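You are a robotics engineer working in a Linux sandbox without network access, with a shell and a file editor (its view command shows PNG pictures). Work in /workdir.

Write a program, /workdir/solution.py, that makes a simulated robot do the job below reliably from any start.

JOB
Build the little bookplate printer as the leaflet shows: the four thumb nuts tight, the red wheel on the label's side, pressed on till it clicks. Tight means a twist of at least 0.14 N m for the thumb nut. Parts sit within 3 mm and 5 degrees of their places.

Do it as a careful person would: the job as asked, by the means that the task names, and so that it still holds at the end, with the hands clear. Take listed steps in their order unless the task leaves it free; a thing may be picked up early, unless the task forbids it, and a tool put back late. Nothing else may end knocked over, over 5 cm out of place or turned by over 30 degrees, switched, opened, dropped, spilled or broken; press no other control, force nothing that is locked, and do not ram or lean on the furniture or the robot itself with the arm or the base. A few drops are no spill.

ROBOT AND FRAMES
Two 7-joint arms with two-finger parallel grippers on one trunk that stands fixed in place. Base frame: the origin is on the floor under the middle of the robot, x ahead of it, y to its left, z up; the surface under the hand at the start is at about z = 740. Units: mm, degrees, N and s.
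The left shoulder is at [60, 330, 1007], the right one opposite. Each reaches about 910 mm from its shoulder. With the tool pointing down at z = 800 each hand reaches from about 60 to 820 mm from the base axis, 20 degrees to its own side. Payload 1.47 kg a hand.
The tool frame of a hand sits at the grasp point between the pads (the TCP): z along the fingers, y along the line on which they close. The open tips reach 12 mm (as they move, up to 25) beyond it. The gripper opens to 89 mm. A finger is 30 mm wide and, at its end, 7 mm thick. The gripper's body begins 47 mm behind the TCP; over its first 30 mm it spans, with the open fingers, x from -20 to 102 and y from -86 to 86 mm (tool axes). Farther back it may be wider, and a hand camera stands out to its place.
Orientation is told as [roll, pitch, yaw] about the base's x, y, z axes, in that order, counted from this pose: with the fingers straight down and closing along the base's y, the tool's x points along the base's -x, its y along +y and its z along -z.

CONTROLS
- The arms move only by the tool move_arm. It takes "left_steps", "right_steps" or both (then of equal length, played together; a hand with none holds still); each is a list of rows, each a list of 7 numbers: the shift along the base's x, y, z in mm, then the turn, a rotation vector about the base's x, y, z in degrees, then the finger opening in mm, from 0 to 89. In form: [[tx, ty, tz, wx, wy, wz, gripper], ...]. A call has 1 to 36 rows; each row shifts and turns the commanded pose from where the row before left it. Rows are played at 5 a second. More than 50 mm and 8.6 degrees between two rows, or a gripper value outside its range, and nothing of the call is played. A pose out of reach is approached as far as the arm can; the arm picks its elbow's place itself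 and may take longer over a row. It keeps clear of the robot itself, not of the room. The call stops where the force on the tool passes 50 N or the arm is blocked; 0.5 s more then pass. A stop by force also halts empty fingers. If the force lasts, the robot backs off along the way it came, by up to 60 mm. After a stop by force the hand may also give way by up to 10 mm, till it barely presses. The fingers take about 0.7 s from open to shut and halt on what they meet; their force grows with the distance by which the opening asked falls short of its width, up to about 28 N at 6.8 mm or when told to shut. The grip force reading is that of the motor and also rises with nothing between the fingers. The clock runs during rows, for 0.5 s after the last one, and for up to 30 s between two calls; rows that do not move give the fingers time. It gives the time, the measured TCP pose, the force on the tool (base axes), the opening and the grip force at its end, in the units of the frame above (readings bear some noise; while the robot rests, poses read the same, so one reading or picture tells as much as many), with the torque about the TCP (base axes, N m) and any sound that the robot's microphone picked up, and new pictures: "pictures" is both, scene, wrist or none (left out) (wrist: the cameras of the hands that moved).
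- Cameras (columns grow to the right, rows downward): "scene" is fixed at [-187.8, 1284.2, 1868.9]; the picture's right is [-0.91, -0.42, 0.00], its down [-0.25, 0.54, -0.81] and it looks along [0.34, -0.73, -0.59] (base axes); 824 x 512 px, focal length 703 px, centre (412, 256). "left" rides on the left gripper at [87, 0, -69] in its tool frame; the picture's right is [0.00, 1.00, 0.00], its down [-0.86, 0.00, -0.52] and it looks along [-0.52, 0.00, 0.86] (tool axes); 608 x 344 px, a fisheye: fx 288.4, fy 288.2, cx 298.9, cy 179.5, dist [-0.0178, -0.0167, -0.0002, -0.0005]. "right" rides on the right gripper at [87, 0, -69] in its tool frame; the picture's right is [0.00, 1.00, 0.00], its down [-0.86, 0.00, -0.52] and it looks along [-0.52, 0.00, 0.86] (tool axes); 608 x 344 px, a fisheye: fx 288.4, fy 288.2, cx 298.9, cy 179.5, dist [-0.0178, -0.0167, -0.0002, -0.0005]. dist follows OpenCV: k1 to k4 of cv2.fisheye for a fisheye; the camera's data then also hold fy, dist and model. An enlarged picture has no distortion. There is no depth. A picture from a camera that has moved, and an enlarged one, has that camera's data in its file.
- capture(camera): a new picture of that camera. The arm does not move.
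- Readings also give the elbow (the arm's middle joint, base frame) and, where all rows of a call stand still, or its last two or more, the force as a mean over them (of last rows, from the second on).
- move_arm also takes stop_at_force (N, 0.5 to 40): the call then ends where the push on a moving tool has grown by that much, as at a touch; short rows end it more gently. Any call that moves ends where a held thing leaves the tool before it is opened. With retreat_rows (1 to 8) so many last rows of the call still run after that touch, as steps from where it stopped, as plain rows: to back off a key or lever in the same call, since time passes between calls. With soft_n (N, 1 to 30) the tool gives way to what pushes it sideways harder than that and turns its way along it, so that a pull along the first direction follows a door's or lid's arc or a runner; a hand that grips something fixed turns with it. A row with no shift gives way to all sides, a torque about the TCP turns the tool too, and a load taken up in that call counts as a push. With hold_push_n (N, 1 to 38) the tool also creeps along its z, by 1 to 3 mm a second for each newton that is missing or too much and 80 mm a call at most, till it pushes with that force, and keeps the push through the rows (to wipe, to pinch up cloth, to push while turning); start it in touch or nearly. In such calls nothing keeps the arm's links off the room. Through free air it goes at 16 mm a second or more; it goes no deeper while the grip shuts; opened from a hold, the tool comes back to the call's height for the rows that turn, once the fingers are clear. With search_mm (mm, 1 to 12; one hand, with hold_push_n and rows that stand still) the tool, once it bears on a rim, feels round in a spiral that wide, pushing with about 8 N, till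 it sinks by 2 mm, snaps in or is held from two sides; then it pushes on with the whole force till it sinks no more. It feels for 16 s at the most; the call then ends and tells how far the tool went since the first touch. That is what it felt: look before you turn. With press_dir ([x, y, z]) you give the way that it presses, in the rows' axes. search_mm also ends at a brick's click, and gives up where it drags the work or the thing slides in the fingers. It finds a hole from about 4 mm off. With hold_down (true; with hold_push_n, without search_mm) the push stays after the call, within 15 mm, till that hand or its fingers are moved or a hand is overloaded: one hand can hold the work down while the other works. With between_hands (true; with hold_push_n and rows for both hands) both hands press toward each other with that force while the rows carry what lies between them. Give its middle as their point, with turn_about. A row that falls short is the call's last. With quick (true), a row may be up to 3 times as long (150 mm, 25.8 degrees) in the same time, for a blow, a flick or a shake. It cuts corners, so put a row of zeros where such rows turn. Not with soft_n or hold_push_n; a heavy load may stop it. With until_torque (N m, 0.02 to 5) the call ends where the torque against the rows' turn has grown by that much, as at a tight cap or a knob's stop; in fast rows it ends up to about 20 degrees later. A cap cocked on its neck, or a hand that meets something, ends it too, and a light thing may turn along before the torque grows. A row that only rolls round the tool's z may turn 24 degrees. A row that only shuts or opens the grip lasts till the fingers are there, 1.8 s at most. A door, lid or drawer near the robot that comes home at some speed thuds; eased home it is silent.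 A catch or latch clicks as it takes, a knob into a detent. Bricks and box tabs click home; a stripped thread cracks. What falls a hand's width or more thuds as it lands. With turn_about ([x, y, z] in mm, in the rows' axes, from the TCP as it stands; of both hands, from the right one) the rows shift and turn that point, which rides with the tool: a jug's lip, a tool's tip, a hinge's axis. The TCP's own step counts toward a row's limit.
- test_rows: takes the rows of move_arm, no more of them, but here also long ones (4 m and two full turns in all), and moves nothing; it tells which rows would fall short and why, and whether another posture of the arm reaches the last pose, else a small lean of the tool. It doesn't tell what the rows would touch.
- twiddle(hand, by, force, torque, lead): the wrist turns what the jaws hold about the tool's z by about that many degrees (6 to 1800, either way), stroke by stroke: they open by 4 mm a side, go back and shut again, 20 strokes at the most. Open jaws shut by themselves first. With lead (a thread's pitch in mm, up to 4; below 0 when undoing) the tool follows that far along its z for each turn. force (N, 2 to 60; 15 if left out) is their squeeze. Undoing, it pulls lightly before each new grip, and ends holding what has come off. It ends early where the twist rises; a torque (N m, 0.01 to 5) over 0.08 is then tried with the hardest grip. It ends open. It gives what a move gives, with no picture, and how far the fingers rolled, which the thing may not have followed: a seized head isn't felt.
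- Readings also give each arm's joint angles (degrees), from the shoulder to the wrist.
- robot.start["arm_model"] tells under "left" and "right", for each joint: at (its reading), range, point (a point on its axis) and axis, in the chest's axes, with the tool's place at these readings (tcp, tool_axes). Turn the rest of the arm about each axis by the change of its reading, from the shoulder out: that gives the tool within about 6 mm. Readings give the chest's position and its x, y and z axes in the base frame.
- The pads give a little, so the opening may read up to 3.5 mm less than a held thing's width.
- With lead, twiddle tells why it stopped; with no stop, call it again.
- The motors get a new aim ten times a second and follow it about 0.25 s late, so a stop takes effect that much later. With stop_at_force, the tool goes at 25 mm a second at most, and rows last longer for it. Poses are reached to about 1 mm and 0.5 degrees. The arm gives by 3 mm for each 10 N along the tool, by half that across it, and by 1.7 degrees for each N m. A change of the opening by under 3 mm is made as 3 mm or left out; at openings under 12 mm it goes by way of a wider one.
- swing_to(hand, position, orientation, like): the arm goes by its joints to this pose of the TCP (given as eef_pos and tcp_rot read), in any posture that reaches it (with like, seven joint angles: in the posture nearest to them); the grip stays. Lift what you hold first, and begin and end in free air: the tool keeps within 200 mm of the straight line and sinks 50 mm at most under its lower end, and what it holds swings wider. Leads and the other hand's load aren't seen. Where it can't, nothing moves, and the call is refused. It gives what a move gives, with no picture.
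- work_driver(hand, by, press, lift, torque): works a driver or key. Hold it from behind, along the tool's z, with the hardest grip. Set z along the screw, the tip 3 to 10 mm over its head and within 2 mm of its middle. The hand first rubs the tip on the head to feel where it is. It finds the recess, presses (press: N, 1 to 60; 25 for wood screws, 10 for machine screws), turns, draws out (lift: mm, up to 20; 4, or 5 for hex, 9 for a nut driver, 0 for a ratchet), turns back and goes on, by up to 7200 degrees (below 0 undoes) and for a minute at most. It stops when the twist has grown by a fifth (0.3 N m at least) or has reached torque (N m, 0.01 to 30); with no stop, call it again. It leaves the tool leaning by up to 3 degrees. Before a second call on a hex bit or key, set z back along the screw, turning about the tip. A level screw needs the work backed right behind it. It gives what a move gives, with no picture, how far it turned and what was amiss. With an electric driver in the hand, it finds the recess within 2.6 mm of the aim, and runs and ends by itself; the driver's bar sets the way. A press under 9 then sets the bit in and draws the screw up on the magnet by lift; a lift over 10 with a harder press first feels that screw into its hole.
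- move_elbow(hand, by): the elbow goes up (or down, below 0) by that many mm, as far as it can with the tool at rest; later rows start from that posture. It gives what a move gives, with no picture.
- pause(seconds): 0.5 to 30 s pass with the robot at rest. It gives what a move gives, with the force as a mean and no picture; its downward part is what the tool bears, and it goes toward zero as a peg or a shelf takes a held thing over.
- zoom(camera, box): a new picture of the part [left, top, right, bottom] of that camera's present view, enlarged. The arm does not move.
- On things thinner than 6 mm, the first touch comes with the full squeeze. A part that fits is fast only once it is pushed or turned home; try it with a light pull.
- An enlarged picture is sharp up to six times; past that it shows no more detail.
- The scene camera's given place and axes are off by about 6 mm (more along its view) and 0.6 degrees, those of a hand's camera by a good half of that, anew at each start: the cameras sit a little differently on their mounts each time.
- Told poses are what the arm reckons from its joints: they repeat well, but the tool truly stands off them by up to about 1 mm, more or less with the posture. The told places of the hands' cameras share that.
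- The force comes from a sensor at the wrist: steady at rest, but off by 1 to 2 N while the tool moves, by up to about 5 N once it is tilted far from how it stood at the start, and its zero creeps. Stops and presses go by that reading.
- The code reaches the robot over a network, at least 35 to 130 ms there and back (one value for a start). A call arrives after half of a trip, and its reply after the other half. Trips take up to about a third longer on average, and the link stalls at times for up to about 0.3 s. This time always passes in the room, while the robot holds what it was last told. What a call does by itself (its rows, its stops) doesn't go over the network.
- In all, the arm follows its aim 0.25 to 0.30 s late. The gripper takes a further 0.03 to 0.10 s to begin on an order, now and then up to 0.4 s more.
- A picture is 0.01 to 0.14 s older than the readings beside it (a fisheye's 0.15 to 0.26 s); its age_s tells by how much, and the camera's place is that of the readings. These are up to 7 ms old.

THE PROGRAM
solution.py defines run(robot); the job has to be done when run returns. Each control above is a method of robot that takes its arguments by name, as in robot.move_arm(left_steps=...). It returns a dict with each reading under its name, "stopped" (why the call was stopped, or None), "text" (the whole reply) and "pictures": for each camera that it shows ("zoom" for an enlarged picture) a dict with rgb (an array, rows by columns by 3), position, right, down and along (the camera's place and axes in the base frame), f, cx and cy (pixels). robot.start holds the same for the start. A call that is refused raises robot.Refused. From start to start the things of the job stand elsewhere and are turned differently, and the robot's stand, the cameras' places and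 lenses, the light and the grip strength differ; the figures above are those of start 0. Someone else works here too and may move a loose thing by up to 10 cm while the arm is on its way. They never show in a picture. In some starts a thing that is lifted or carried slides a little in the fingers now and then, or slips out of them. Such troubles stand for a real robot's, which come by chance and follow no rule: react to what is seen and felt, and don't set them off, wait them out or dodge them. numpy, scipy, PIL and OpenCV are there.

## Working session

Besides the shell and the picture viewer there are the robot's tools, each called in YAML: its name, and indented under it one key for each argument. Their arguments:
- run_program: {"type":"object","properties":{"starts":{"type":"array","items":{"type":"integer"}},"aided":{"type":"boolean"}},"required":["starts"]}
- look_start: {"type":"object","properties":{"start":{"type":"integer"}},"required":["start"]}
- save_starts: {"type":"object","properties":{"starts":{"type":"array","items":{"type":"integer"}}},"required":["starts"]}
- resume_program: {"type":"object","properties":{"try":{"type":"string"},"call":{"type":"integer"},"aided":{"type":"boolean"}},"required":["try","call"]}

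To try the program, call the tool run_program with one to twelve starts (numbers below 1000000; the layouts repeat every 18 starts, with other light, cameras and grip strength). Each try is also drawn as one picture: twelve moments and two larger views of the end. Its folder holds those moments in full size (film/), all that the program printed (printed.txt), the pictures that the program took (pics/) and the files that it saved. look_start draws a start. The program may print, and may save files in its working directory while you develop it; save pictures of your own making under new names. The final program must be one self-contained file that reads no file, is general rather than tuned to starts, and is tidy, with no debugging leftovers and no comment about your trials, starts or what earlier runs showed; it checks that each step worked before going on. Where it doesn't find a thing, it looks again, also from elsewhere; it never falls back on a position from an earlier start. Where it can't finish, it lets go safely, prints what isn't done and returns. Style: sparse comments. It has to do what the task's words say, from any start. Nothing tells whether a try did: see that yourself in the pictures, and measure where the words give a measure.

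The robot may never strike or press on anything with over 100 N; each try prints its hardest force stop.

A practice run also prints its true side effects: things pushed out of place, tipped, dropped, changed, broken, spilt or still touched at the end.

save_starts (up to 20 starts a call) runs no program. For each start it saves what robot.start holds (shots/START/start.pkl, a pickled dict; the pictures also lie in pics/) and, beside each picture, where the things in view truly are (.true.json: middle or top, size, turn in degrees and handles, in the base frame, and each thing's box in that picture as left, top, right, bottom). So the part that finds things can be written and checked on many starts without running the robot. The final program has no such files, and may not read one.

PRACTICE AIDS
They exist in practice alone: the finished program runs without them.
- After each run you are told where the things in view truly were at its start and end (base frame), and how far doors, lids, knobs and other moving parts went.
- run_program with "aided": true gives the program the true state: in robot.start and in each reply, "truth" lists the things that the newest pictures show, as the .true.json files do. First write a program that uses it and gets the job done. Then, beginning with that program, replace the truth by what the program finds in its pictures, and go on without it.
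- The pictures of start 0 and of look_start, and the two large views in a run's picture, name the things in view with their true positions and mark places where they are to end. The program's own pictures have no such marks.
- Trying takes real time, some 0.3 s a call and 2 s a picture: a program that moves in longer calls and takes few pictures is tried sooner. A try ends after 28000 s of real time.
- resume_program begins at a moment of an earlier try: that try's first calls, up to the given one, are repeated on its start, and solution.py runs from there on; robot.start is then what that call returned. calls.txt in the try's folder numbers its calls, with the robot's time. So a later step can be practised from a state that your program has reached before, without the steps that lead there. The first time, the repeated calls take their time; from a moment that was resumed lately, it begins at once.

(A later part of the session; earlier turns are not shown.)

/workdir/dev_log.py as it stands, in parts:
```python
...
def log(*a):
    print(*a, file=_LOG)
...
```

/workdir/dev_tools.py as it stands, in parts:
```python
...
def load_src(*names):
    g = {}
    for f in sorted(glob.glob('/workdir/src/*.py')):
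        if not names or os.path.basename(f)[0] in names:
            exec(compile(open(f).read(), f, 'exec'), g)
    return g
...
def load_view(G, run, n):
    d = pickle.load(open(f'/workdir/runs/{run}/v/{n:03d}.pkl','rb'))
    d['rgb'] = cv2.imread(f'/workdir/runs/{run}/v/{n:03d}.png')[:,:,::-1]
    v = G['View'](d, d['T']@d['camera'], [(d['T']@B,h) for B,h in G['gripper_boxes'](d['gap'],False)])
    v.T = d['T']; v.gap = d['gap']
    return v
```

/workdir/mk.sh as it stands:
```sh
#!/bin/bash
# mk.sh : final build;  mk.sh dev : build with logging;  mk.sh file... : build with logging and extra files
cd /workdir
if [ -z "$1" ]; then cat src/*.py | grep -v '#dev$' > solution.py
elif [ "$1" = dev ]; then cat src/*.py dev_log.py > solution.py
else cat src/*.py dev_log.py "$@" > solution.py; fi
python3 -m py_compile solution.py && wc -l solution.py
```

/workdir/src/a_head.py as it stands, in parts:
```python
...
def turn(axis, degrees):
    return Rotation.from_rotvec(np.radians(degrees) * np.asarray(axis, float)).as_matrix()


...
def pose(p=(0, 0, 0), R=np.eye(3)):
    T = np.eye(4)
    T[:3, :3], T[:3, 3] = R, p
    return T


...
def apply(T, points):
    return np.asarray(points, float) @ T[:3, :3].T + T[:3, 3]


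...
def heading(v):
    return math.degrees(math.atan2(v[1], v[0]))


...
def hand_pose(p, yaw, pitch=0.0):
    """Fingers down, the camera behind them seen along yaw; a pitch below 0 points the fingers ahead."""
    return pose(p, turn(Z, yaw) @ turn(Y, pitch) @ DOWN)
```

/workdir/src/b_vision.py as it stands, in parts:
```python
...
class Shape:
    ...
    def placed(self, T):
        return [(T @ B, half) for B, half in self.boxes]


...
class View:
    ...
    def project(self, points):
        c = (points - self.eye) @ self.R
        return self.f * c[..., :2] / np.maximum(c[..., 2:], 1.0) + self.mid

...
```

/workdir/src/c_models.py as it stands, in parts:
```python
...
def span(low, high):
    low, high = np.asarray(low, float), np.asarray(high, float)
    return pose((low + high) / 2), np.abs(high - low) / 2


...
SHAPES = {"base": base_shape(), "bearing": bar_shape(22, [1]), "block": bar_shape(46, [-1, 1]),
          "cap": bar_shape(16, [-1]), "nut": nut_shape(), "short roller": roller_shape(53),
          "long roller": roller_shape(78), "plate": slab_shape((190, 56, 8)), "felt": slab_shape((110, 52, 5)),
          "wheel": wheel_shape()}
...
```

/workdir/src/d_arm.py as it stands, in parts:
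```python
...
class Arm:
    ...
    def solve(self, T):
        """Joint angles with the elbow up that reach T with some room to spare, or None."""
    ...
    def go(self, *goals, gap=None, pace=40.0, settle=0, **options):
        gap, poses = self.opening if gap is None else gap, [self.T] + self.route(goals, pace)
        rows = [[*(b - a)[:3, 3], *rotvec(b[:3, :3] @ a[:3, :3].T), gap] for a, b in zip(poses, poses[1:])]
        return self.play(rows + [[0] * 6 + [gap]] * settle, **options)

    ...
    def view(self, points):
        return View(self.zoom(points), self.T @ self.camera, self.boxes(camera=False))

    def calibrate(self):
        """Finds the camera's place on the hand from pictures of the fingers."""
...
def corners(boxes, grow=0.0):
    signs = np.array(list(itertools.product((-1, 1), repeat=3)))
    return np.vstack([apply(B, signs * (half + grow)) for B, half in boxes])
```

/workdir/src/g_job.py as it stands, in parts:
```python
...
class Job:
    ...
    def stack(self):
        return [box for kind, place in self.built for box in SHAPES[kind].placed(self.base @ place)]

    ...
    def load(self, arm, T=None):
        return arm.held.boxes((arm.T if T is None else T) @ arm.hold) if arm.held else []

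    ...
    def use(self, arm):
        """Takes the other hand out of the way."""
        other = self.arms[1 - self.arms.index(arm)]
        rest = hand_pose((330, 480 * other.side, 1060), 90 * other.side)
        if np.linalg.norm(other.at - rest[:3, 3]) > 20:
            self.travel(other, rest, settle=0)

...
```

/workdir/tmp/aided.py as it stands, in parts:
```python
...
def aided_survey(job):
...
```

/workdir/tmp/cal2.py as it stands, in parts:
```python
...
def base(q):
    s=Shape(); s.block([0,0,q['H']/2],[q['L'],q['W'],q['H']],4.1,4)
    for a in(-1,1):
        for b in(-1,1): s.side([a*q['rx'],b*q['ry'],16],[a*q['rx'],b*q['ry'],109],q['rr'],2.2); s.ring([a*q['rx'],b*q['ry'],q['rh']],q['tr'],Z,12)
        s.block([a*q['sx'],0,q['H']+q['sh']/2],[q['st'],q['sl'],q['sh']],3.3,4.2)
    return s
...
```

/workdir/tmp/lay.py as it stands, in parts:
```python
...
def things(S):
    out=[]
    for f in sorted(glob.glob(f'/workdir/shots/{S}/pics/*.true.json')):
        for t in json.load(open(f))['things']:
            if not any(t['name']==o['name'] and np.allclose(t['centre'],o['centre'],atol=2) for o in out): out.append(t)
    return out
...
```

```bash
cd /workdir && cat dev_log.py dev_tools.py tmp/aided.py tmp/exp7.py tmp/lay.py tmp/mont.py
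```

```text
# ---- development logging
import pickle as _pickle, os as _os
np.set_printoptions(precision=2, suppress=True, linewidth=170)
_LOG = open("log.txt", "w", buffering=1)
_N = [0]
def log(*a):
    print(*a, file=_LOG)
def truth_of(robot, name):
    tr = robot.start["truth"]; things = tr["things"] if isinstance(tr, dict) else tr
    return [t for t in things if t["name"] == name]
_view = Arm.view
def _logged_view(self, points):
    z = self.zoom(points); _N[0] += 1
    v = View(z, self.T @ self.camera, self.boxes(camera=False)); v.number = _N[0]
    _os.makedirs("v", exist_ok=True)
    cv2.imwrite("v/%03d.png" % _N[0], z["rgb"][:, :, ::-1])
    _pickle.dump(dict(f=z["f"], cx=z["cx"], cy=z["cy"], T=self.T, camera=self.camera, gap=self.gap, hand=self.name), open("v/%03d.pkl" % _N[0], "wb"))
    log("  view", _N[0], self.name, self.at, round(self.gap, 1))
    return v
Arm.view = _logged_view
_read = Arm.read
def _logged_read(self, reply):
    r = _read(self, reply)
    extra = [l for l in reply["text"].split("\n") if not l.startswith(("left", "right", "chest", "clock"))]
    y, t = split_yaw(self.T[:3, :3])
    log("   ", reply["clock"], self.name[0], self.at, "yaw %.1f" % y, t[:2], "F", self.force, "M", self.moment, "gap", self.gap, "q", self.joints.round().astype(int), " | ".join(extra)[:260])
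    return r
Arm.read = _logged_read
def save_state(job, tag):
    for a in job.arms: a.robot = None
    r, job.robot = job.robot, None
    rep = [a.reply for a in job.arms]
    for a in job.arms: a.reply = None
    import copyreg
    d = dict(job=job.__dict__.copy())
    d["job"]["arms"] = [dict(a.__dict__, held=None) for a in job.arms]
    d["job"]["loose"] = [(t.kind, t.T) for t in job.loose]
    _pickle.dump(d, open("state_%s.pkl" % tag, "wb"))
    job.robot = r
    for a, x in zip(job.arms, rep): a.robot, a.reply = r, x
    log("STATE", tag, "clock", rep[0]["clock"] if rep[0] else None, rep[1]["clock"] if rep[1] else None)
def load_state(robot, path):
    d = _pickle.load(open(path, "rb"))["job"]
    job = Job.__new__(Job); job.__dict__.update(d); job.robot = robot
    job.arms = []
    for x in d["arms"]:
        a = Arm.__new__(Arm); a.__dict__.update(x); a.robot = robot; job.arms.append(a)
    r = robot.pause(seconds=0.5)
    for a in job.arms: a.read(r)
    job.loose = [Thing(k, T) for k, T in d["loose"]]
    return job
import pickle, glob, json, sys, os
def load_src(*names):
    g = {}
    for f in sorted(glob.glob('/workdir/src/*.py')):
        if not names or os.path.basename(f)[0] in names:
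            exec(compile(open(f).read(), f, 'exec'), g)
    return g
import numpy as np, cv2
from scipy.spatial.transform import Rotation as Rot
def load_shot(path):
    z, st, hand = pickle.load(open(path,'rb'))
    T = np.eye(4); T[:3,:3] = Rot.from_euler('xyz', st[hand+'_tcp_rot'], degrees=True).as_matrix()@np.diag([-1,1,-1.]); T[:3,3]=st[hand+'_eef_pos']
    C = np.eye(4); C[:3,:3] = Rot.from_matrix(np.stack([z['right'],z['down'],z['along']],1)).as_matrix(); C[:3,3]=z['position']
    return z, T, C, st[hand+'_finger_gap']
def draw(view, items, gamma=0.7, scale=1):
    im = np.clip(255*(view.rgb[:,:,::-1]/255.)**gamma,0,255).astype(np.uint8).copy()
    if scale!=1: im=cv2.resize(im,None,fx=scale,fy=scale,interpolation=cv2.INTER_CUBIC)
    for shape,T in items:
        p,uv,n,tags = view.edges(shape,T)
        if not len(p): continue
        o,s = view.search(uv,n,2.5)
        for q,oo,ss in zip(uv,o,s):
            q=(q+0.5)*scale-0.5
            cv2.circle(im,(int(q[0]*16),int(q[1]*16)),14,(0,255,0) if abs(oo)<1.5 and ss>0.027 else (0,0,255),-1,cv2.LINE_AA,4)
    return im
def load_view(G, run, n):
    d = pickle.load(open(f'/workdir/runs/{run}/v/{n:03d}.pkl','rb'))
    d['rgb'] = cv2.imread(f'/workdir/runs/{run}/v/{n:03d}.png')[:,:,::-1]
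    v = G['View'](d, d['T']@d['camera'], [(d['T']@B,h) for B,h in G['gripper_boxes'](d['gap'],False)])
    v.T = d['T']; v.gap = d['gap']
    return v

NAMES = {"lower bearing": "bearing", "side block": "block", "bearing cap": "cap", "thumb nut": "nut", "short roller": "short roller",
         "long roller": "long roller", "bed plate": "plate", "felt pad": "felt", "hand wheel": "wheel"}
def aided_survey(job):
    tr = job.robot.start["truth"]; things = tr["things"] if isinstance(tr, dict) else tr
    job.loose = []
    for t in things:
        c = np.array(t["centre"], float)
        if t["name"] == "printer base":
            job.base = pose([*c[:2], t["foot_top_z"][0]], turn(Z, t["yaw"]))
            continue
        k = NAMES[t["name"]]
        if any(o.kind == k and np.linalg.norm(o.T[:2, 3] - c[:2]) < 15 for o in job.loose): continue
        T = pose(c, turn(Z, t["yaw"]))
        if k == "nut": T[2, 3] += 2
        if k == "wheel": T[2, 3] += 6.5
        if k == "short roller": T = pose(c, turn(Z, 180)); origin = c[:2] - [15, -240]
        if k == "long roller": T = pose(c + [12.5, 0, 0], turn(Z, 180))
        job.loose.append(Thing(k, T))
    x, y = origin; z = job.base[2, 3]
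    job.fixed = [span((x - 227, y - 530, z - 60), (x + 215, y + 540, z - 9)), span((x - 197, y - 420, z - 30), (x + 83, y + 430, z)),
                 (pose((x + 92 + 0.35 * 150 + 10, y - 50, z + 150), turn(Y, 19.3)), np.array([10, 210, 160.0])),
                 span((x + 77, y + 220, z - 9), (x + 220, y + 500, z + 85))]
    log([(t.kind, t.T[:3, 3]) for t in job.loose])
def run(robot):
    job = Job(robot)
    b = truth_of(robot, "printer base")[0]
    x, y, _ = b["centre"]
    for arm in job.arms:
        arm.calibrate()
    for arm in job.arms[::-1]:
        job.use(arm)
        for dy in ((480, 360, 240, 120, 0) if arm.side > 0 else (-480, -360, -240, -120)):
            T = hand_pose([0, 0, 0], 90 * arm.side, 12)
            point = np.array([x - 45, y + dy, 750])
            T[:3, 3] = point + 340 * Z - T[:3, :3] @ arm.camera[:3, 3]
            while arm.solve(T) is None:
                T[0, 3] -= 15
            arm.go(T, gap=89, settle=2)
            arm.view([point + [a, c, 0] for a in (-240, 240) for c in (-70, 70)])
import json,glob,numpy as np
def things(S):
    out=[]
    for f in sorted(glob.glob(f'/workdir/shots/{S}/pics/*.true.json')):
        for t in json.load(open(f))['things']:
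            if not any(t['name']==o['name'] and np.allclose(t['centre'],o['centre'],atol=2) for o in out): out.append(t)
    return out
if __name__=='__main__':
  for S in range(18):
    th=things(S)
    b=[t for t in th if t['name']=='printer base'][0]
    c=np.array(b['centre'][:2]); a=np.radians(b['yaw']); R=np.array([[np.cos(a),-np.sin(a)],[np.sin(a),np.cos(a)]])
    rods=[c+R@[x,y] for x in(-30,30) for y in (-43,43)]
    dl=max(np.linalg.norm(r-[60,330]) for r in rods); dr=max(np.linalg.norm(r-[60,-330]) for r in rods)
    g=lambda n:[[int(v) for v in t['centre'][:2]]+[int(t['yaw'])] for t in th if t['name']==n]
    small=[t for t in th if t['name'] in('lower bearing','side block','bearing cap','thumb nut')]
    print(S,c,b['yaw'],'L%d R%d'%(dl,dr),'sr',g('short roller'),'lr',g('long roller'),'pl',g('bed plate'),'fe',g('felt pad'),'wh',g('hand wheel'),len(small),'maxL %d'%max(np.linalg.norm(np.array(t['centre'][:2])-[60,330]) for t in small))
import sys,cv2,numpy as np
# usage: mont.py out cols size files...
out,cols,size=sys.argv[1],int(sys.argv[2]),int(sys.argv[3])
ims=[]
for f in sys.argv[4:]:
    im=cv2.imread(f)
    if im is None: continue
    s=size/max(im.shape[:2]); im=cv2.resize(im,None,fx=s,fy=s,interpolation=cv2.INTER_AREA if s<1 else cv2.INTER_CUBIC)
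    cv2.putText(im,f.split('/')[-1][:-4],(4,14),cv2.FONT_HERSHEY_SIMPLEX,0.45,(255,255,255),1)
    ims.append(im)
H=max(i.shape[0] for i in ims);W=max(i.shape[1] for i in ims)
ims=[cv2.copyMakeBorder(i,0,H-i.shape[0],0,W-i.shape[1],0) for i in ims]
while len(ims)%cols: ims.append(np.zeros_like(ims[0]))
cv2.imwrite(out,np.vstack([np.hstack(ims[i:i+cols]) for i in range(0,len(ims),cols)]))
```

```bash
cd /workdir && cat tmp/exp4.py tmp/exp6.py && python3 tmp/lay.py && python3 -c "
import sys; sys.path.insert(0,'tmp')
from lay import things
for t in things(0): print(t)
"
```

```text
def screw(self, arm, tool):
    stopped = arm.go(tool(-0.5), pace=4, stop_at_force=4)
    log("touch", stopped, (arm.T - tool(0))[:3, 3])
    for k in range(6):
        r = arm.read(self.robot.twiddle(hand=arm.name, by=1080, force=15, torque=0.25, lead=1.5))
        log("twiddled", (arm.T - tool(0))[:3, 3], r["text"].split("\n")[-1][:400], {k: v for k, v in r.items() if not k.startswith(("left", "right", "chest", "text", "pict"))})
        arm.view(corners(arm.held.boxes(arm.T @ arm.hold), 20))
        if r["stopped"]: break
    arm.opening = arm.gap
    arm.grip(40)
Job.screw = screw
def run(robot):
    job = Job(robot)
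    aided_survey(job)
    for a in job.arms: a.calibrate()
    for kind, places in STEPS[:8]:
        for k, place in enumerate(places[:2]):
            log("=====", kind, k)
            job.install(kind, place)
            save_state(job, kind.replace(" ", "_") + str(k))
def run(robot):
    job = load_state(robot, "/workdir/runs/017_start37/state_cap1.pkl")
    kind, (place,) = STEPS[8]
    place = shifted(place, [0, 0, -1])
    thing = [t for t in job.loose if t.kind == kind][0]
    goals = [job.base @ place @ pose((0, 0, 8), R) for R in turns(kind)]
    cost, (arm, grasp, goal, gap, first) = job.plan(thing, goals, (0, 40))
    place = inv(job.base) @ goal @ pose((0, 0, -8))
    job.pick(arm, thing, grasp, first)
    tool = lambda out: job.base @ place @ pose((0, 0, out)) @ inv(arm.hold)
    job.travel(arm, tool(50))
    job.look_in_hand(arm); job.look_at_base(arm)
    R = job.base @ [p for k, p in job.built if k == "long roller"][0]
    v = arm.view(apply(R, [(x, y, z) for x in (30, 85) for y in (-20, 20) for z in (-20, 20)]))
    blockers = [b for k, p in job.built if k != "long roller" for b in SHAPES[k].placed(job.base @ p)] + job.load(arm)
    R2 = fit([(v, SHAPES["long roller"])], R, (1, 1, 1, .3, .3, .3), blockers=blockers)
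    log("roller", (R2 - R)[:3, 3], support([(v, SHAPES["long roller"])], R2, blockers=blockers))
    arm.go(tool(30), settle=1)
    way = -(job.base @ place)[:3, 2]
    rel = lambda: (inv(job.base @ place) @ arm.T @ arm.hold)[:3, 3]
    log("before", rel())
    st = arm.go(tool(-6), pace=4, stop_at_force=6)
    log("touch", st, rel())
    for F in (8, 14, 20, 26):
        arm.play([[0] * 6 + [arm.opening]] * 6, hold_push_n=F, press_dir=[float(x) for x in way], **({"search_mm": 3} if F == 8 else {}))
        log("pushed", F, rel(), arm.force, arm.reply["text"][-300:].replace("\n", " | "))
    arm.shift(-6 * way, settle=2)
    log("pulled", rel(), arm.force)
    arm.grip(72); arm.held = None
    arm.shift(-50 * arm.T[:3, 2], settle=2)
    job.look_at_base(arm)
    job.travel(arm, hand_pose(apply(job.base, [0, -70, 170]), 270))
    arm.view(corners(thing.boxes(job.base @ place), 30))
0 [535. -60.] -90.0 L666 R598 sr [[550, -300, -90]] lr [[537, -225, -90]] pl [[395, -320, -90]] fe [[388, -60, -90]] wh [[600, -422, 67]] 10 maxL 537
1 [535. -60.] -90.0 L666 R598 sr [[550, -300, -90]] lr [[537, -225, -90]] pl [[395, -320, -90]] fe [[388, -60, -90]] wh [[565, -457, 32]] 10 maxL 563
2 [609. -57.] 105.0 L722 R661 sr [[650, -300, -90]] lr [[637, -225, -90]] pl [[495, -320, -90]] fe [[488, -60, -90]] wh [[626, -445, -92]] 10 maxL 650
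3 [485. -10.] -90.0 L596 R584 sr [[500, -250, -90]] lr [[487, -175, -90]] pl [[345, -270, -90]] fe [[338, -10, -90]] wh [[505, -375, -112]] 10 maxL 491
4 [480.  73.] -90.0 L544 R633 sr [[495, -167, -90]] lr [[482, -92, -90]] pl [[340, -186, -90]] fe [[333, 74, -90]] wh [[536, -267, 16]] 10 maxL 482
5 [635.  40.] -90.0 L695 R736 sr [[650, -200, -90]] lr [[637, -125, -90]] pl [[495, -220, -90]] fe [[488, 40, -90]] wh [[583, -310, -99]] 10 maxL 633
6 [546. -89.] -90.0 L693 R594 sr [[600, -302, -90]] lr [[587, -227, -90]] pl [[445, -323, -90]] fe [[437, -63, -90]] wh [[591, -466, 118]] 10 maxL 610
7 [585. -60.] -90.0 L706 R642 sr [[600, -300, -90]] lr [[587, -225, -90]] pl [[445, -320, -90]] fe [[438, -60, -90]] wh [[526, -432, -156]] 10 maxL 610
8 [502.  28.] -83.0 L587 R621 sr [[546, -196, -90]] lr [[534, -121, -90]] pl [[391, -215, -90]] fe [[385, 45, -90]] wh [[477, -360, 47]] 10 maxL 535
9 [490. -35.] 89.0 L616 R573 sr [[500, -250, -90]] lr [[487, -175, -90]] pl [[345, -270, -90]] fe [[338, -10, -90]] wh [[527, -431, 133]] 10 maxL 483
10 [582. 129.] -90.0 L610 R747 sr [[597, -111, -90]] lr [[585, -36, -90]] pl [[442, -131, -90]] fe [[435, 129, -90]] wh [[647, -217, 157]] 10 maxL 571
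11 [585. -10.] -90.0 L677 R667 sr [[600, -250, -90]] lr [[587, -175, -90]] pl [[445, -270, -90]] fe [[438, -10, -90]] wh [[602, -422, 92]] 10 maxL 541
12 [685.  40.] -90.0 L740 R778 sr [[700, -200, -90]] lr [[687, -125, -90]] pl [[545, -220, -90]] fe [[538, 40, -90]] wh [[713, -263, -168]] 10 maxL 681
13 [585.  90.] -90.0 L628 R724 sr [[600, -150, -90]] lr [[587, -75, -90]] pl [[445, -170, -90]] fe [[438, 90, -90]] wh [[665, -228, 53]] 10 maxL 568
14 [585.  40.] -90.0 L651 R694 sr [[600, -200, -90]] lr [[587, -125, -90]] pl [[445, -220, -90]] fe [[438, 40, -90]] wh [[617, -382, 163]] 10 maxL 584
15 [685. -60.] -90.0 L789 R732 sr [[700, -300, -90]] lr [[687, -225, -90]] pl [[545, -320, -90]] fe [[538, -60, -90]] wh [[663, -399, -44]] 10 maxL 705
16 [635.  90.] -90.0 L674 R764 sr [[650, -150, -90]] lr [[637, -75, -90]] pl [[495, -170, -90]] fe [[488, 90, -90]] wh [[600, -269, 57]] 10 maxL 642
17 [635.  90.] -90.0 L674 R764 sr [[650, -150, -90]] lr [[637, -75, -90]] pl [[495, -170, -90]] fe [[488, 90, -90]] wh [[685, -308, 84]] 10 maxL 628
{'name': 'printer base', 'centre': [535.0, -60.0, 805.0], 'size': [210.0, 116.0, 112.0], 'yaw': -90.0, 'tilt': 0, 'foot_top_z': [749.0, 861.0], 'box': [132, 150, 252, 247]}
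{'name': 'lower bearing', 'centre': [535.0, 78.0, 760.0], 'size': [84.0, 16.0, 22.0], 'yaw': -171.0, 'tilt': 0, 'foot_top_z': [749.0, 771.0], 'box': [257, 158, 277, 208]}
{'name': 'lower bearing', 'centre': [446.0, 288.0, 760.0], 'size': [84.0, 16.0, 22.0], 'yaw': -40.0, 'tilt': 0, 'foot_top_z': [749.0, 771.0], 'box': [376, 110, 426, 160]}
{'name': 'side block', 'centre': [585.0, 245.0, 772.0], 'size': [84.0, 16.0, 46.0], 'yaw': -90.0, 'tilt': 0, 'foot_top_z': [749.0, 795.0], 'box': [339, 201, 392, 224]}
{'name': 'side block', 'centre': [383.0, 89.0, 772.0], 'size': [84.0, 16.0, 46.0], 'yaw': 55.0, 'tilt': 0, 'foot_top_z': [749.0, 795.0], 'box': [237, 71, 298, 121]}
{'name': 'bearing cap', 'centre': [398.0, 392.0, 748.0], 'size': [84.0, 16.0, 16.0], 'yaw': -1.0, 'tilt': 90, 'foot_top_z': [740.0, 756.0], 'box': [443, 81, 472, 136]}
{'name': 'bearing cap', 'centre': [504.0, 150.0, 757.0], 'size': [84.0, 16.0, 16.0], 'yaw': -45.0, 'tilt': 0, 'foot_top_z': [749.0, 765.0], 'box': [289, 146, 334, 188]}
{'name': 'short roller', 'centre': [550.0, -300.0, 767.0], 'size': [32.0, 32.0, 106.0], 'yaw': -90.0, 'tilt': 90, 'foot_top_z': [751.0, 783.0], 'box': [79, 167, 102, 213]}
{'name': 'long roller', 'centre': [537.0, -225.0, 767.0], 'size': [32.0, 32.0, 131.0], 'yaw': -90.0, 'tilt': 90, 'foot_top_z': [751.0, 783.0], 'box': [102, 153, 128, 215]}
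{'name': 'bed plate', 'centre': [395.0, -320.0, 761.0], 'size': [190.0, 56.0, 8.0], 'yaw': -90.0, 'tilt': 0, 'foot_top_z': [757.0, 765.0], 'box': [33, 98, 104, 140]}
{'name': 'felt pad', 'centre': [388.0, -60.0, 759.0], 'size': [110.0, 52.0, 5.0], 'yaw': -90.0, 'tilt': 0, 'foot_top_z': [757.0, 762.0], 'box': [139, 81, 212, 121]}
{'name': 'thumb nut', 'centre': [441.0, 48.0, 755.0], 'size': [26.0, 26.0, 13.0], 'yaw': -90.0, 'tilt': 0, 'foot_top_z': [749.0, 762.0], 'box': [236, 121, 255, 139]}
{'name': 'thumb nut', 'centre': [353.0, 168.0, 755.0], 'size': [26.0, 26.0, 13.0], 'yaw': -169.0, 'tilt': 0, 'foot_top_z': [749.0, 762.0], 'box': [317, 63, 337, 82]}
{'name': 'thumb nut', 'centre': [332.0, 295.0, 750.0], 'size': [26.0, 26.0, 13.0], 'yaw': -38.0, 'tilt': 44, 'foot_top_z': [734.0, 767.0], 'box': [402, 53, 421, 73]}
{'name': 'thumb nut', 'centre': [575.0, 338.0, 755.0], 'size': [26.0, 26.0, 13.0], 'yaw': 65.0, 'tilt': 0, 'foot_top_z': [749.0, 762.0], 'box': [405, 195, 420, 209]}
{'name': 'hand wheel', 'centre': [600.0, -422.0, 763.0], 'size': [58.0, 58.0, 28.0], 'yaw': 67.0, 'tilt': 0, 'foot_top_z': [749.0, 777.0], 'box': [55, 197, 73, 220]}
```

View /workdir/start0/pics/000_scene.png

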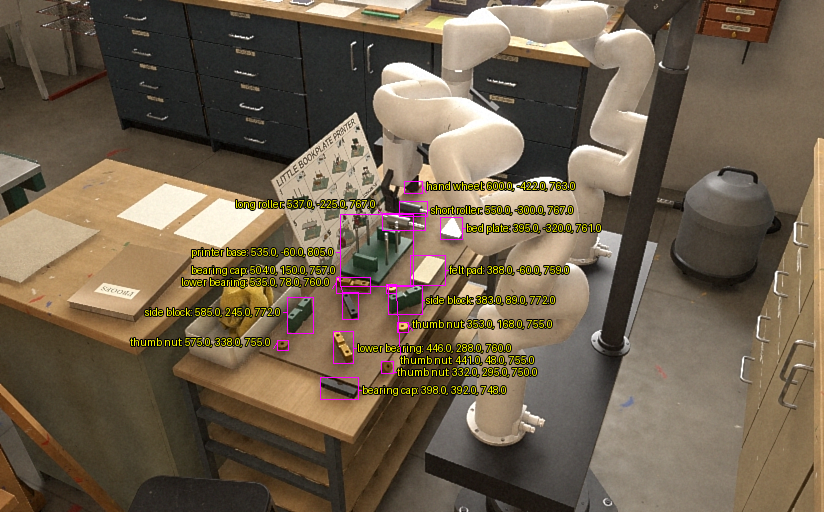

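```bash
cd /workdir && python3 -c "
import cv2,pickle
for n in (1,5,9):
    im=cv2.imread('runs/019_start18/v/%03d.png'%n); d=pickle.load(open('runs/019_start18/v/%03d.pkl'%n,'rb')); print(im.shape,d['f'],d['cx'],d['cy'])
"; python3 tmp/mont.py tmp/m_a.png 3 560 runs/019_start18/v/00{2,3,4,6,7,8}.png runs/019_start26/v/00{3,7}.png runs/019_start30/v/007.png
```

```text
(608, 608, 3) 356.9 304.8 435.5
(608, 608, 3) 354.8 301.1 436.0
(608, 608, 3) 355.5 303.6 435.5
```

View /workdir/tmp/m_a.png

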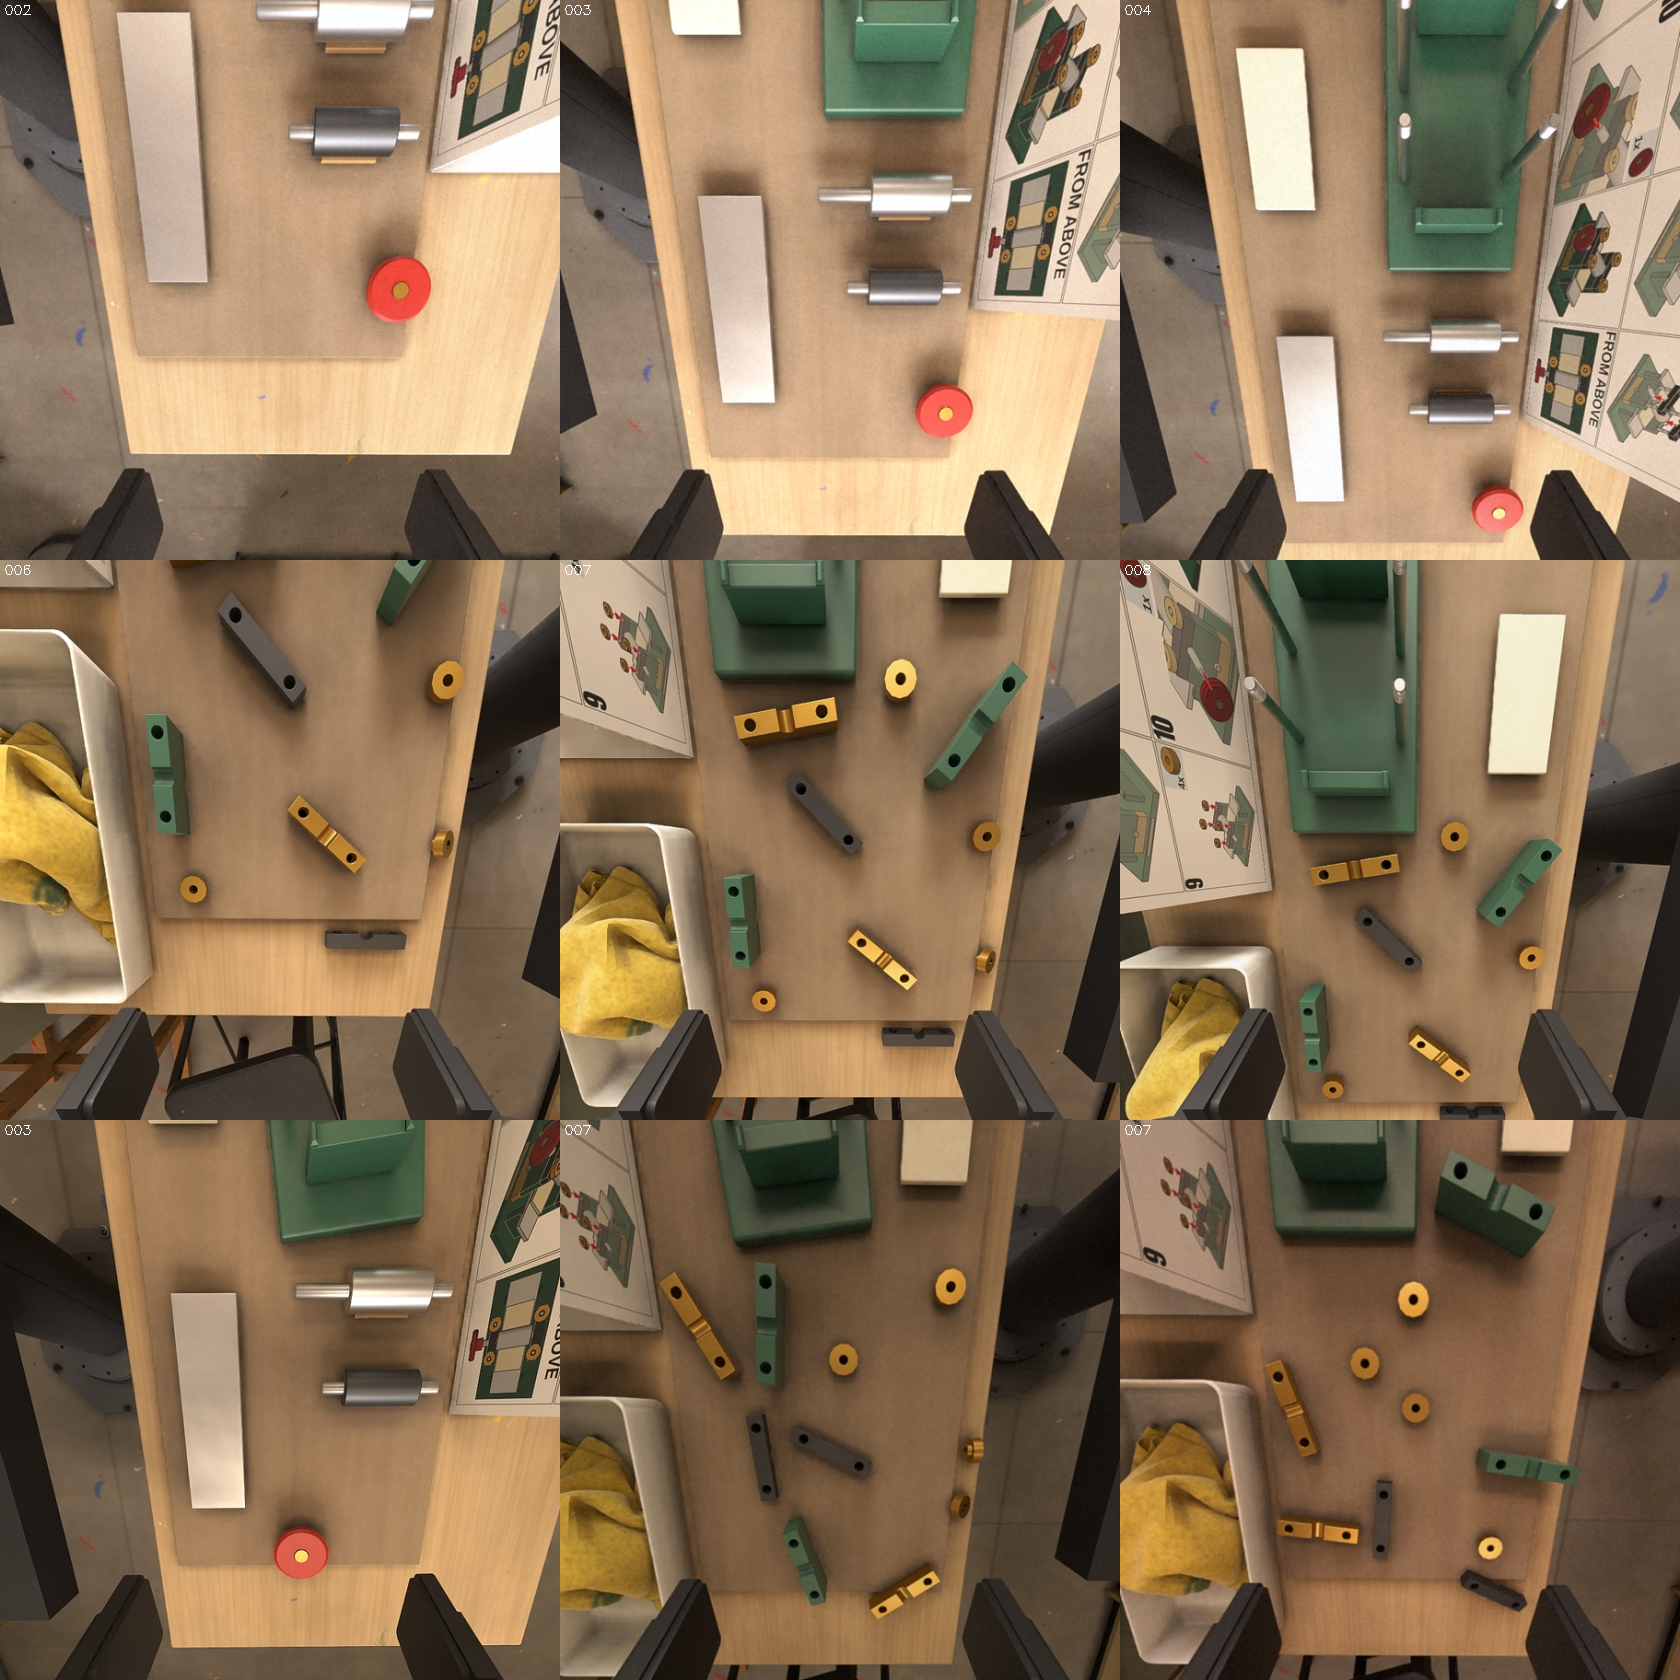

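```bash
cd /workdir && cat > tmp/col.py <<'EOF'
import sys; sys.path[:0]=['/workdir','/workdir/tmp']
from dev_tools import *
from lay import things
G=load_src(); globals().update(G)
NAMES = {"lower bearing": "bearing", "side block": "block", "bearing cap": "cap", "thumb nut": "nut", "short roller": "short roller",
         "long roller": "long roller", "bed plate": "plate", "felt pad": "felt", "hand wheel": "wheel","printer base":"base"}
def truth(S):
    out=[]
    for t in things(S%18):
        c=np.array(t['centre'],float); k=NAMES[t['name']]; T=pose(c,turn(Z,t['yaw']))
        if k=='base': T[2,3]=749
        if k == "nut": T[2, 3] += 2
        if k == "wheel": T[2, 3] += 6.5
        if k == "short roller": T = pose(c, turn(Z, 180)); o = c[:2] - [15, -240]
        if k == "long roller": T = pose(c + [12.5, 0, 0], turn(Z, 180))
        out.append((k,T,0 if 'roller' in k else t['tilt']))
    return out,o
if __name__=='__main__':
  import collections
  pts=collections.defaultdict(list)
  for S in (18,20,22,26,30,31):
    th,o=truth(S)
    for n in range(1,10):
        v=load_view(G,f'019_start{S}',n)
        L=np.log(v.rgb.astype(np.float32)+4)
        def mask(boxes,grow):
            m=np.zeros(L.shape[:2],np.uint8)
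            for b in boxes:
                c=corners([b],grow)
                if ((c-v.eye)@v.R)[:,2].min()<5: continue
                cv2.fillConvexPoly(m,cv2.convexHull(v.project(c).astype(np.int32)),1)
            return m>0
        allm=mask([b for k,T,_ in th for b in SHAPES[k].placed(T)]+v.blockers,4)
        hand=mask(v.blockers,4)
        mat=mask([span((o[0]-192,o[1]-415,748),(o[0]+70,o[1]+425,749))],0)
        if (mat&~allm).sum()<5000: continue
        ref=np.median(L[mat&~allm],0)
        if n in(3,7): print(S,n,np.exp(ref).round())
        F=L-ref; F=np.stack([F.mean(2),F[...,0]-F[...,1],F[...,1]-F[...,2]],2)
        pts['mat'].append(F[mat&~allm][::20])
        tab=mask([span((o[0]-222,o[1]-525,739),(o[0]+70,o[1]+535,740))],0)&~mask([span((o[0]-200,o[1]-425,740),(o[0]+90,o[1]+435,749))],0)
        pts['table'].append(F[tab&~allm][::10])
        for k,T,tilt in th:
            if tilt>3: continue
            m=mask(SHAPES[k].placed(T),-2)&~hand
            pts[k].append(F[m])
  im=np.full((1000,1500,3),255,np.uint8)
  for i,(k,p) in enumerate(pts.items()):
    p=np.vstack(p); print('%-13s'%k,len(p),*[np.percentile(p[:,j],[3,15,50,85,97]).round(2) for j in range(3)])
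EOF
python3 tmp/col.py
```

```text
18 3 [203. 166. 131.]
18 7 [154. 122.  90.]
20 3 [184. 149. 109.]
20 7 [178. 135.  94.]
22 3 [162. 126.  88.]
22 7 [132.  99.  72.]
26 3 [157. 121.  87.]
26 7 [120.  92.  65.]
30 3 [132. 108.  86.]
30 7 [134.  97.  70.]
31 3 [180. 146. 114.]
31 7 [145. 113.  84.]
mat           216579 [-0.56 -0.2   0.    0.09  0.17] [-0.03 -0.01  0.    0.02  0.05] [-0.04 -0.02  0.    0.03  0.07]
table         92296 [-0.21  0.1   0.22  0.31  0.38] [-0.04 -0.01  0.01  0.03  0.06] [-0.    0.04  0.06  0.09  0.13]
base          960968 [-1.36 -0.82 -0.44 -0.17  0.04] [-0.74 -0.61 -0.46 -0.35 -0.27] [-0.13 -0.09 -0.01  0.03  0.1 ]
bearing       83955 [-2.06 -1.08 -0.19  0.28  0.53] [-0.17  0.03  0.13  0.26  0.54] [0.11 0.35 0.6  0.9  1.66]
block         148468 [-2.06 -0.88 -0.47 -0.16  0.02] [-0.7  -0.58 -0.48 -0.35 -0.2 ] [-0.1  -0.06  0.    0.07  0.2 ]
cap           58260 [-2.59 -1.1  -0.49 -0.29 -0.17] [-0.18 -0.16 -0.14 -0.09  0.03] [-0.26 -0.23 -0.21 -0.16  0.01]
short roller  59936 [-1.02 -0.72 -0.32  0.33  0.57] [-0.22 -0.2  -0.15 -0.11 -0.06] [-0.3  -0.27 -0.21 -0.17 -0.1 ]
long roller   107574 [-0.45 -0.14  0.29  0.7   0.83] [-0.26 -0.23 -0.16 -0.11 -0.07] [-0.33 -0.28 -0.2  -0.14 -0.06]
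plate         350556 [-0.07  0.14  0.34  0.69  0.84] [-0.26 -0.21 -0.12 -0.09 -0.08] [-0.31 -0.24 -0.18 -0.15 -0.13]
felt          201332 [0.49 0.53 0.61 0.69 0.71] [-0.23 -0.2  -0.16 -0.12 -0.1 ] [-0.18 -0.14 -0.11 -0.09 -0.07]
nut           38784 [-2.27 -0.77 -0.07  0.4   0.72] [-0.17 -0.01  0.11  0.2   0.66] [0.11 0.33 0.58 0.68 1.5 ]
wheel         73939 [-0.78 -0.54 -0.38  0.02  0.29] [0.13 0.53 0.94 1.07 1.17] [-0.21 -0.14 -0.06  0.01  0.64]
```

```bash
cd /workdir && ls runs/004_start2 runs/004_start2/pics | head -40; python3 tmp/mont.py tmp/m_a.png 3 560 runs/019_start18/v/00{5,9}.png runs/019_start20/v/00{4,5,8,9}.png runs/019_start31/v/00{4,5,9}.png
```

```text
runs/004_start2:
calls.txt
film
film.png
front.png
pics
printed.txt
side.png
solution.py
top.png

runs/004_start2/pics:
000_left.json
000_left.png
000_right.json
000_right.png
000_scene.json
000_scene.png
005_right.json
005_right.png
006_zoom.json
006_zoom.png
009_right.json
009_right.png
010_zoom.json
010_zoom.png
014_right.json
014_right.png
015_zoom.json
015_zoom.png
```

View /workdir/tmp/m_a.png

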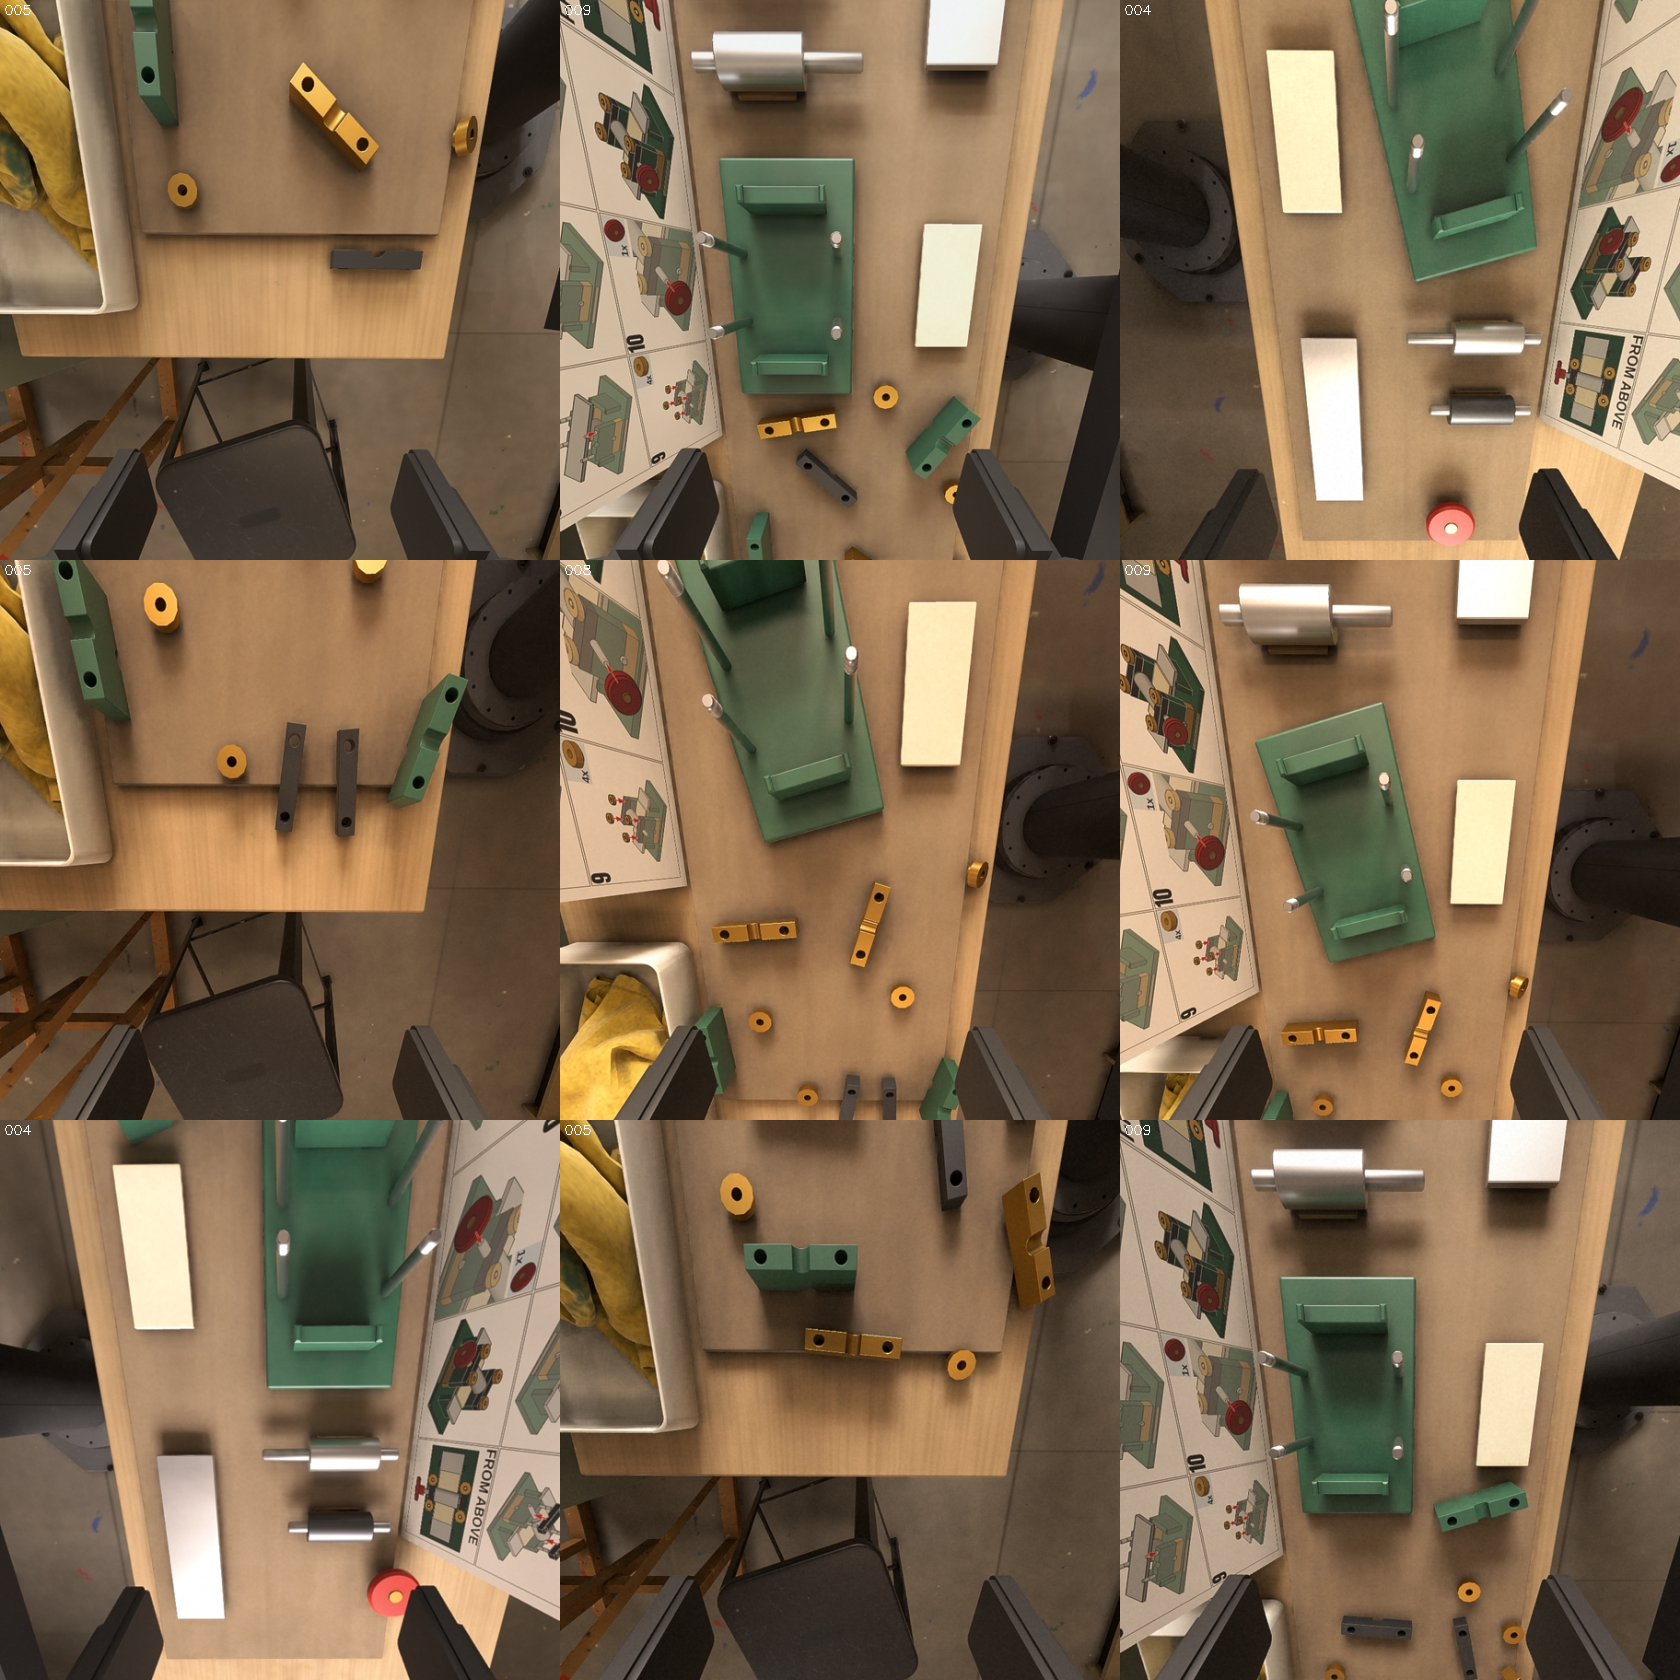

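```bash
cd /workdir && cat > tmp/exp8.py <<'EOF'
def run(robot):
    job = Job(robot)
    aided_survey(job)
    x, y = job.fixed[1][0][:2, 3]
    for arm in job.arms:
        arm.go(hand_pose((400, 250 * arm.side, 1090), 0), gap=89, settle=1)
        arm.calibrate()
        arm.view([(a, 250 * arm.side + b, 745) for a in (270, 780) for b in (-300, 300)])
    for arm in job.arms[::-1]:
        job.use(arm)
        for k, dy in enumerate((360, 240, 120, 0, -120)):
            T = hand_pose([0, 0, 0], 90 * arm.side, 12)
            point = np.array([x, y + dy * arm.side, 749])
            T[:3, 3] = point + 340 * Z + (50 if k % 2 else -50) * X - T[:3, :3] @ arm.camera[:3, 3]
            while arm.solve(T) is None:
                T[0, 3] -= 15
            arm.go(T, gap=89, settle=2)
            arm.view([point + [a, c, 0] for a in (-190, 190) for c in (-40 * arm.side, 200 * arm.side)])
    B = job.base if job.base[0, 1] > 0 else job.base @ pose(R=turn(Z, 180))
    arm.go(hand_pose(apply(B, (0, -130, 170)), heading(B[:3, 1])), settle=2)
    arm.view(apply(B, [(a, -58, z) for a in (-108, 108) for z in (0, 14)]))
EOF
./mk.sh tmp/aided.py tmp/exp8.py
```

```text
920 solution.py
```

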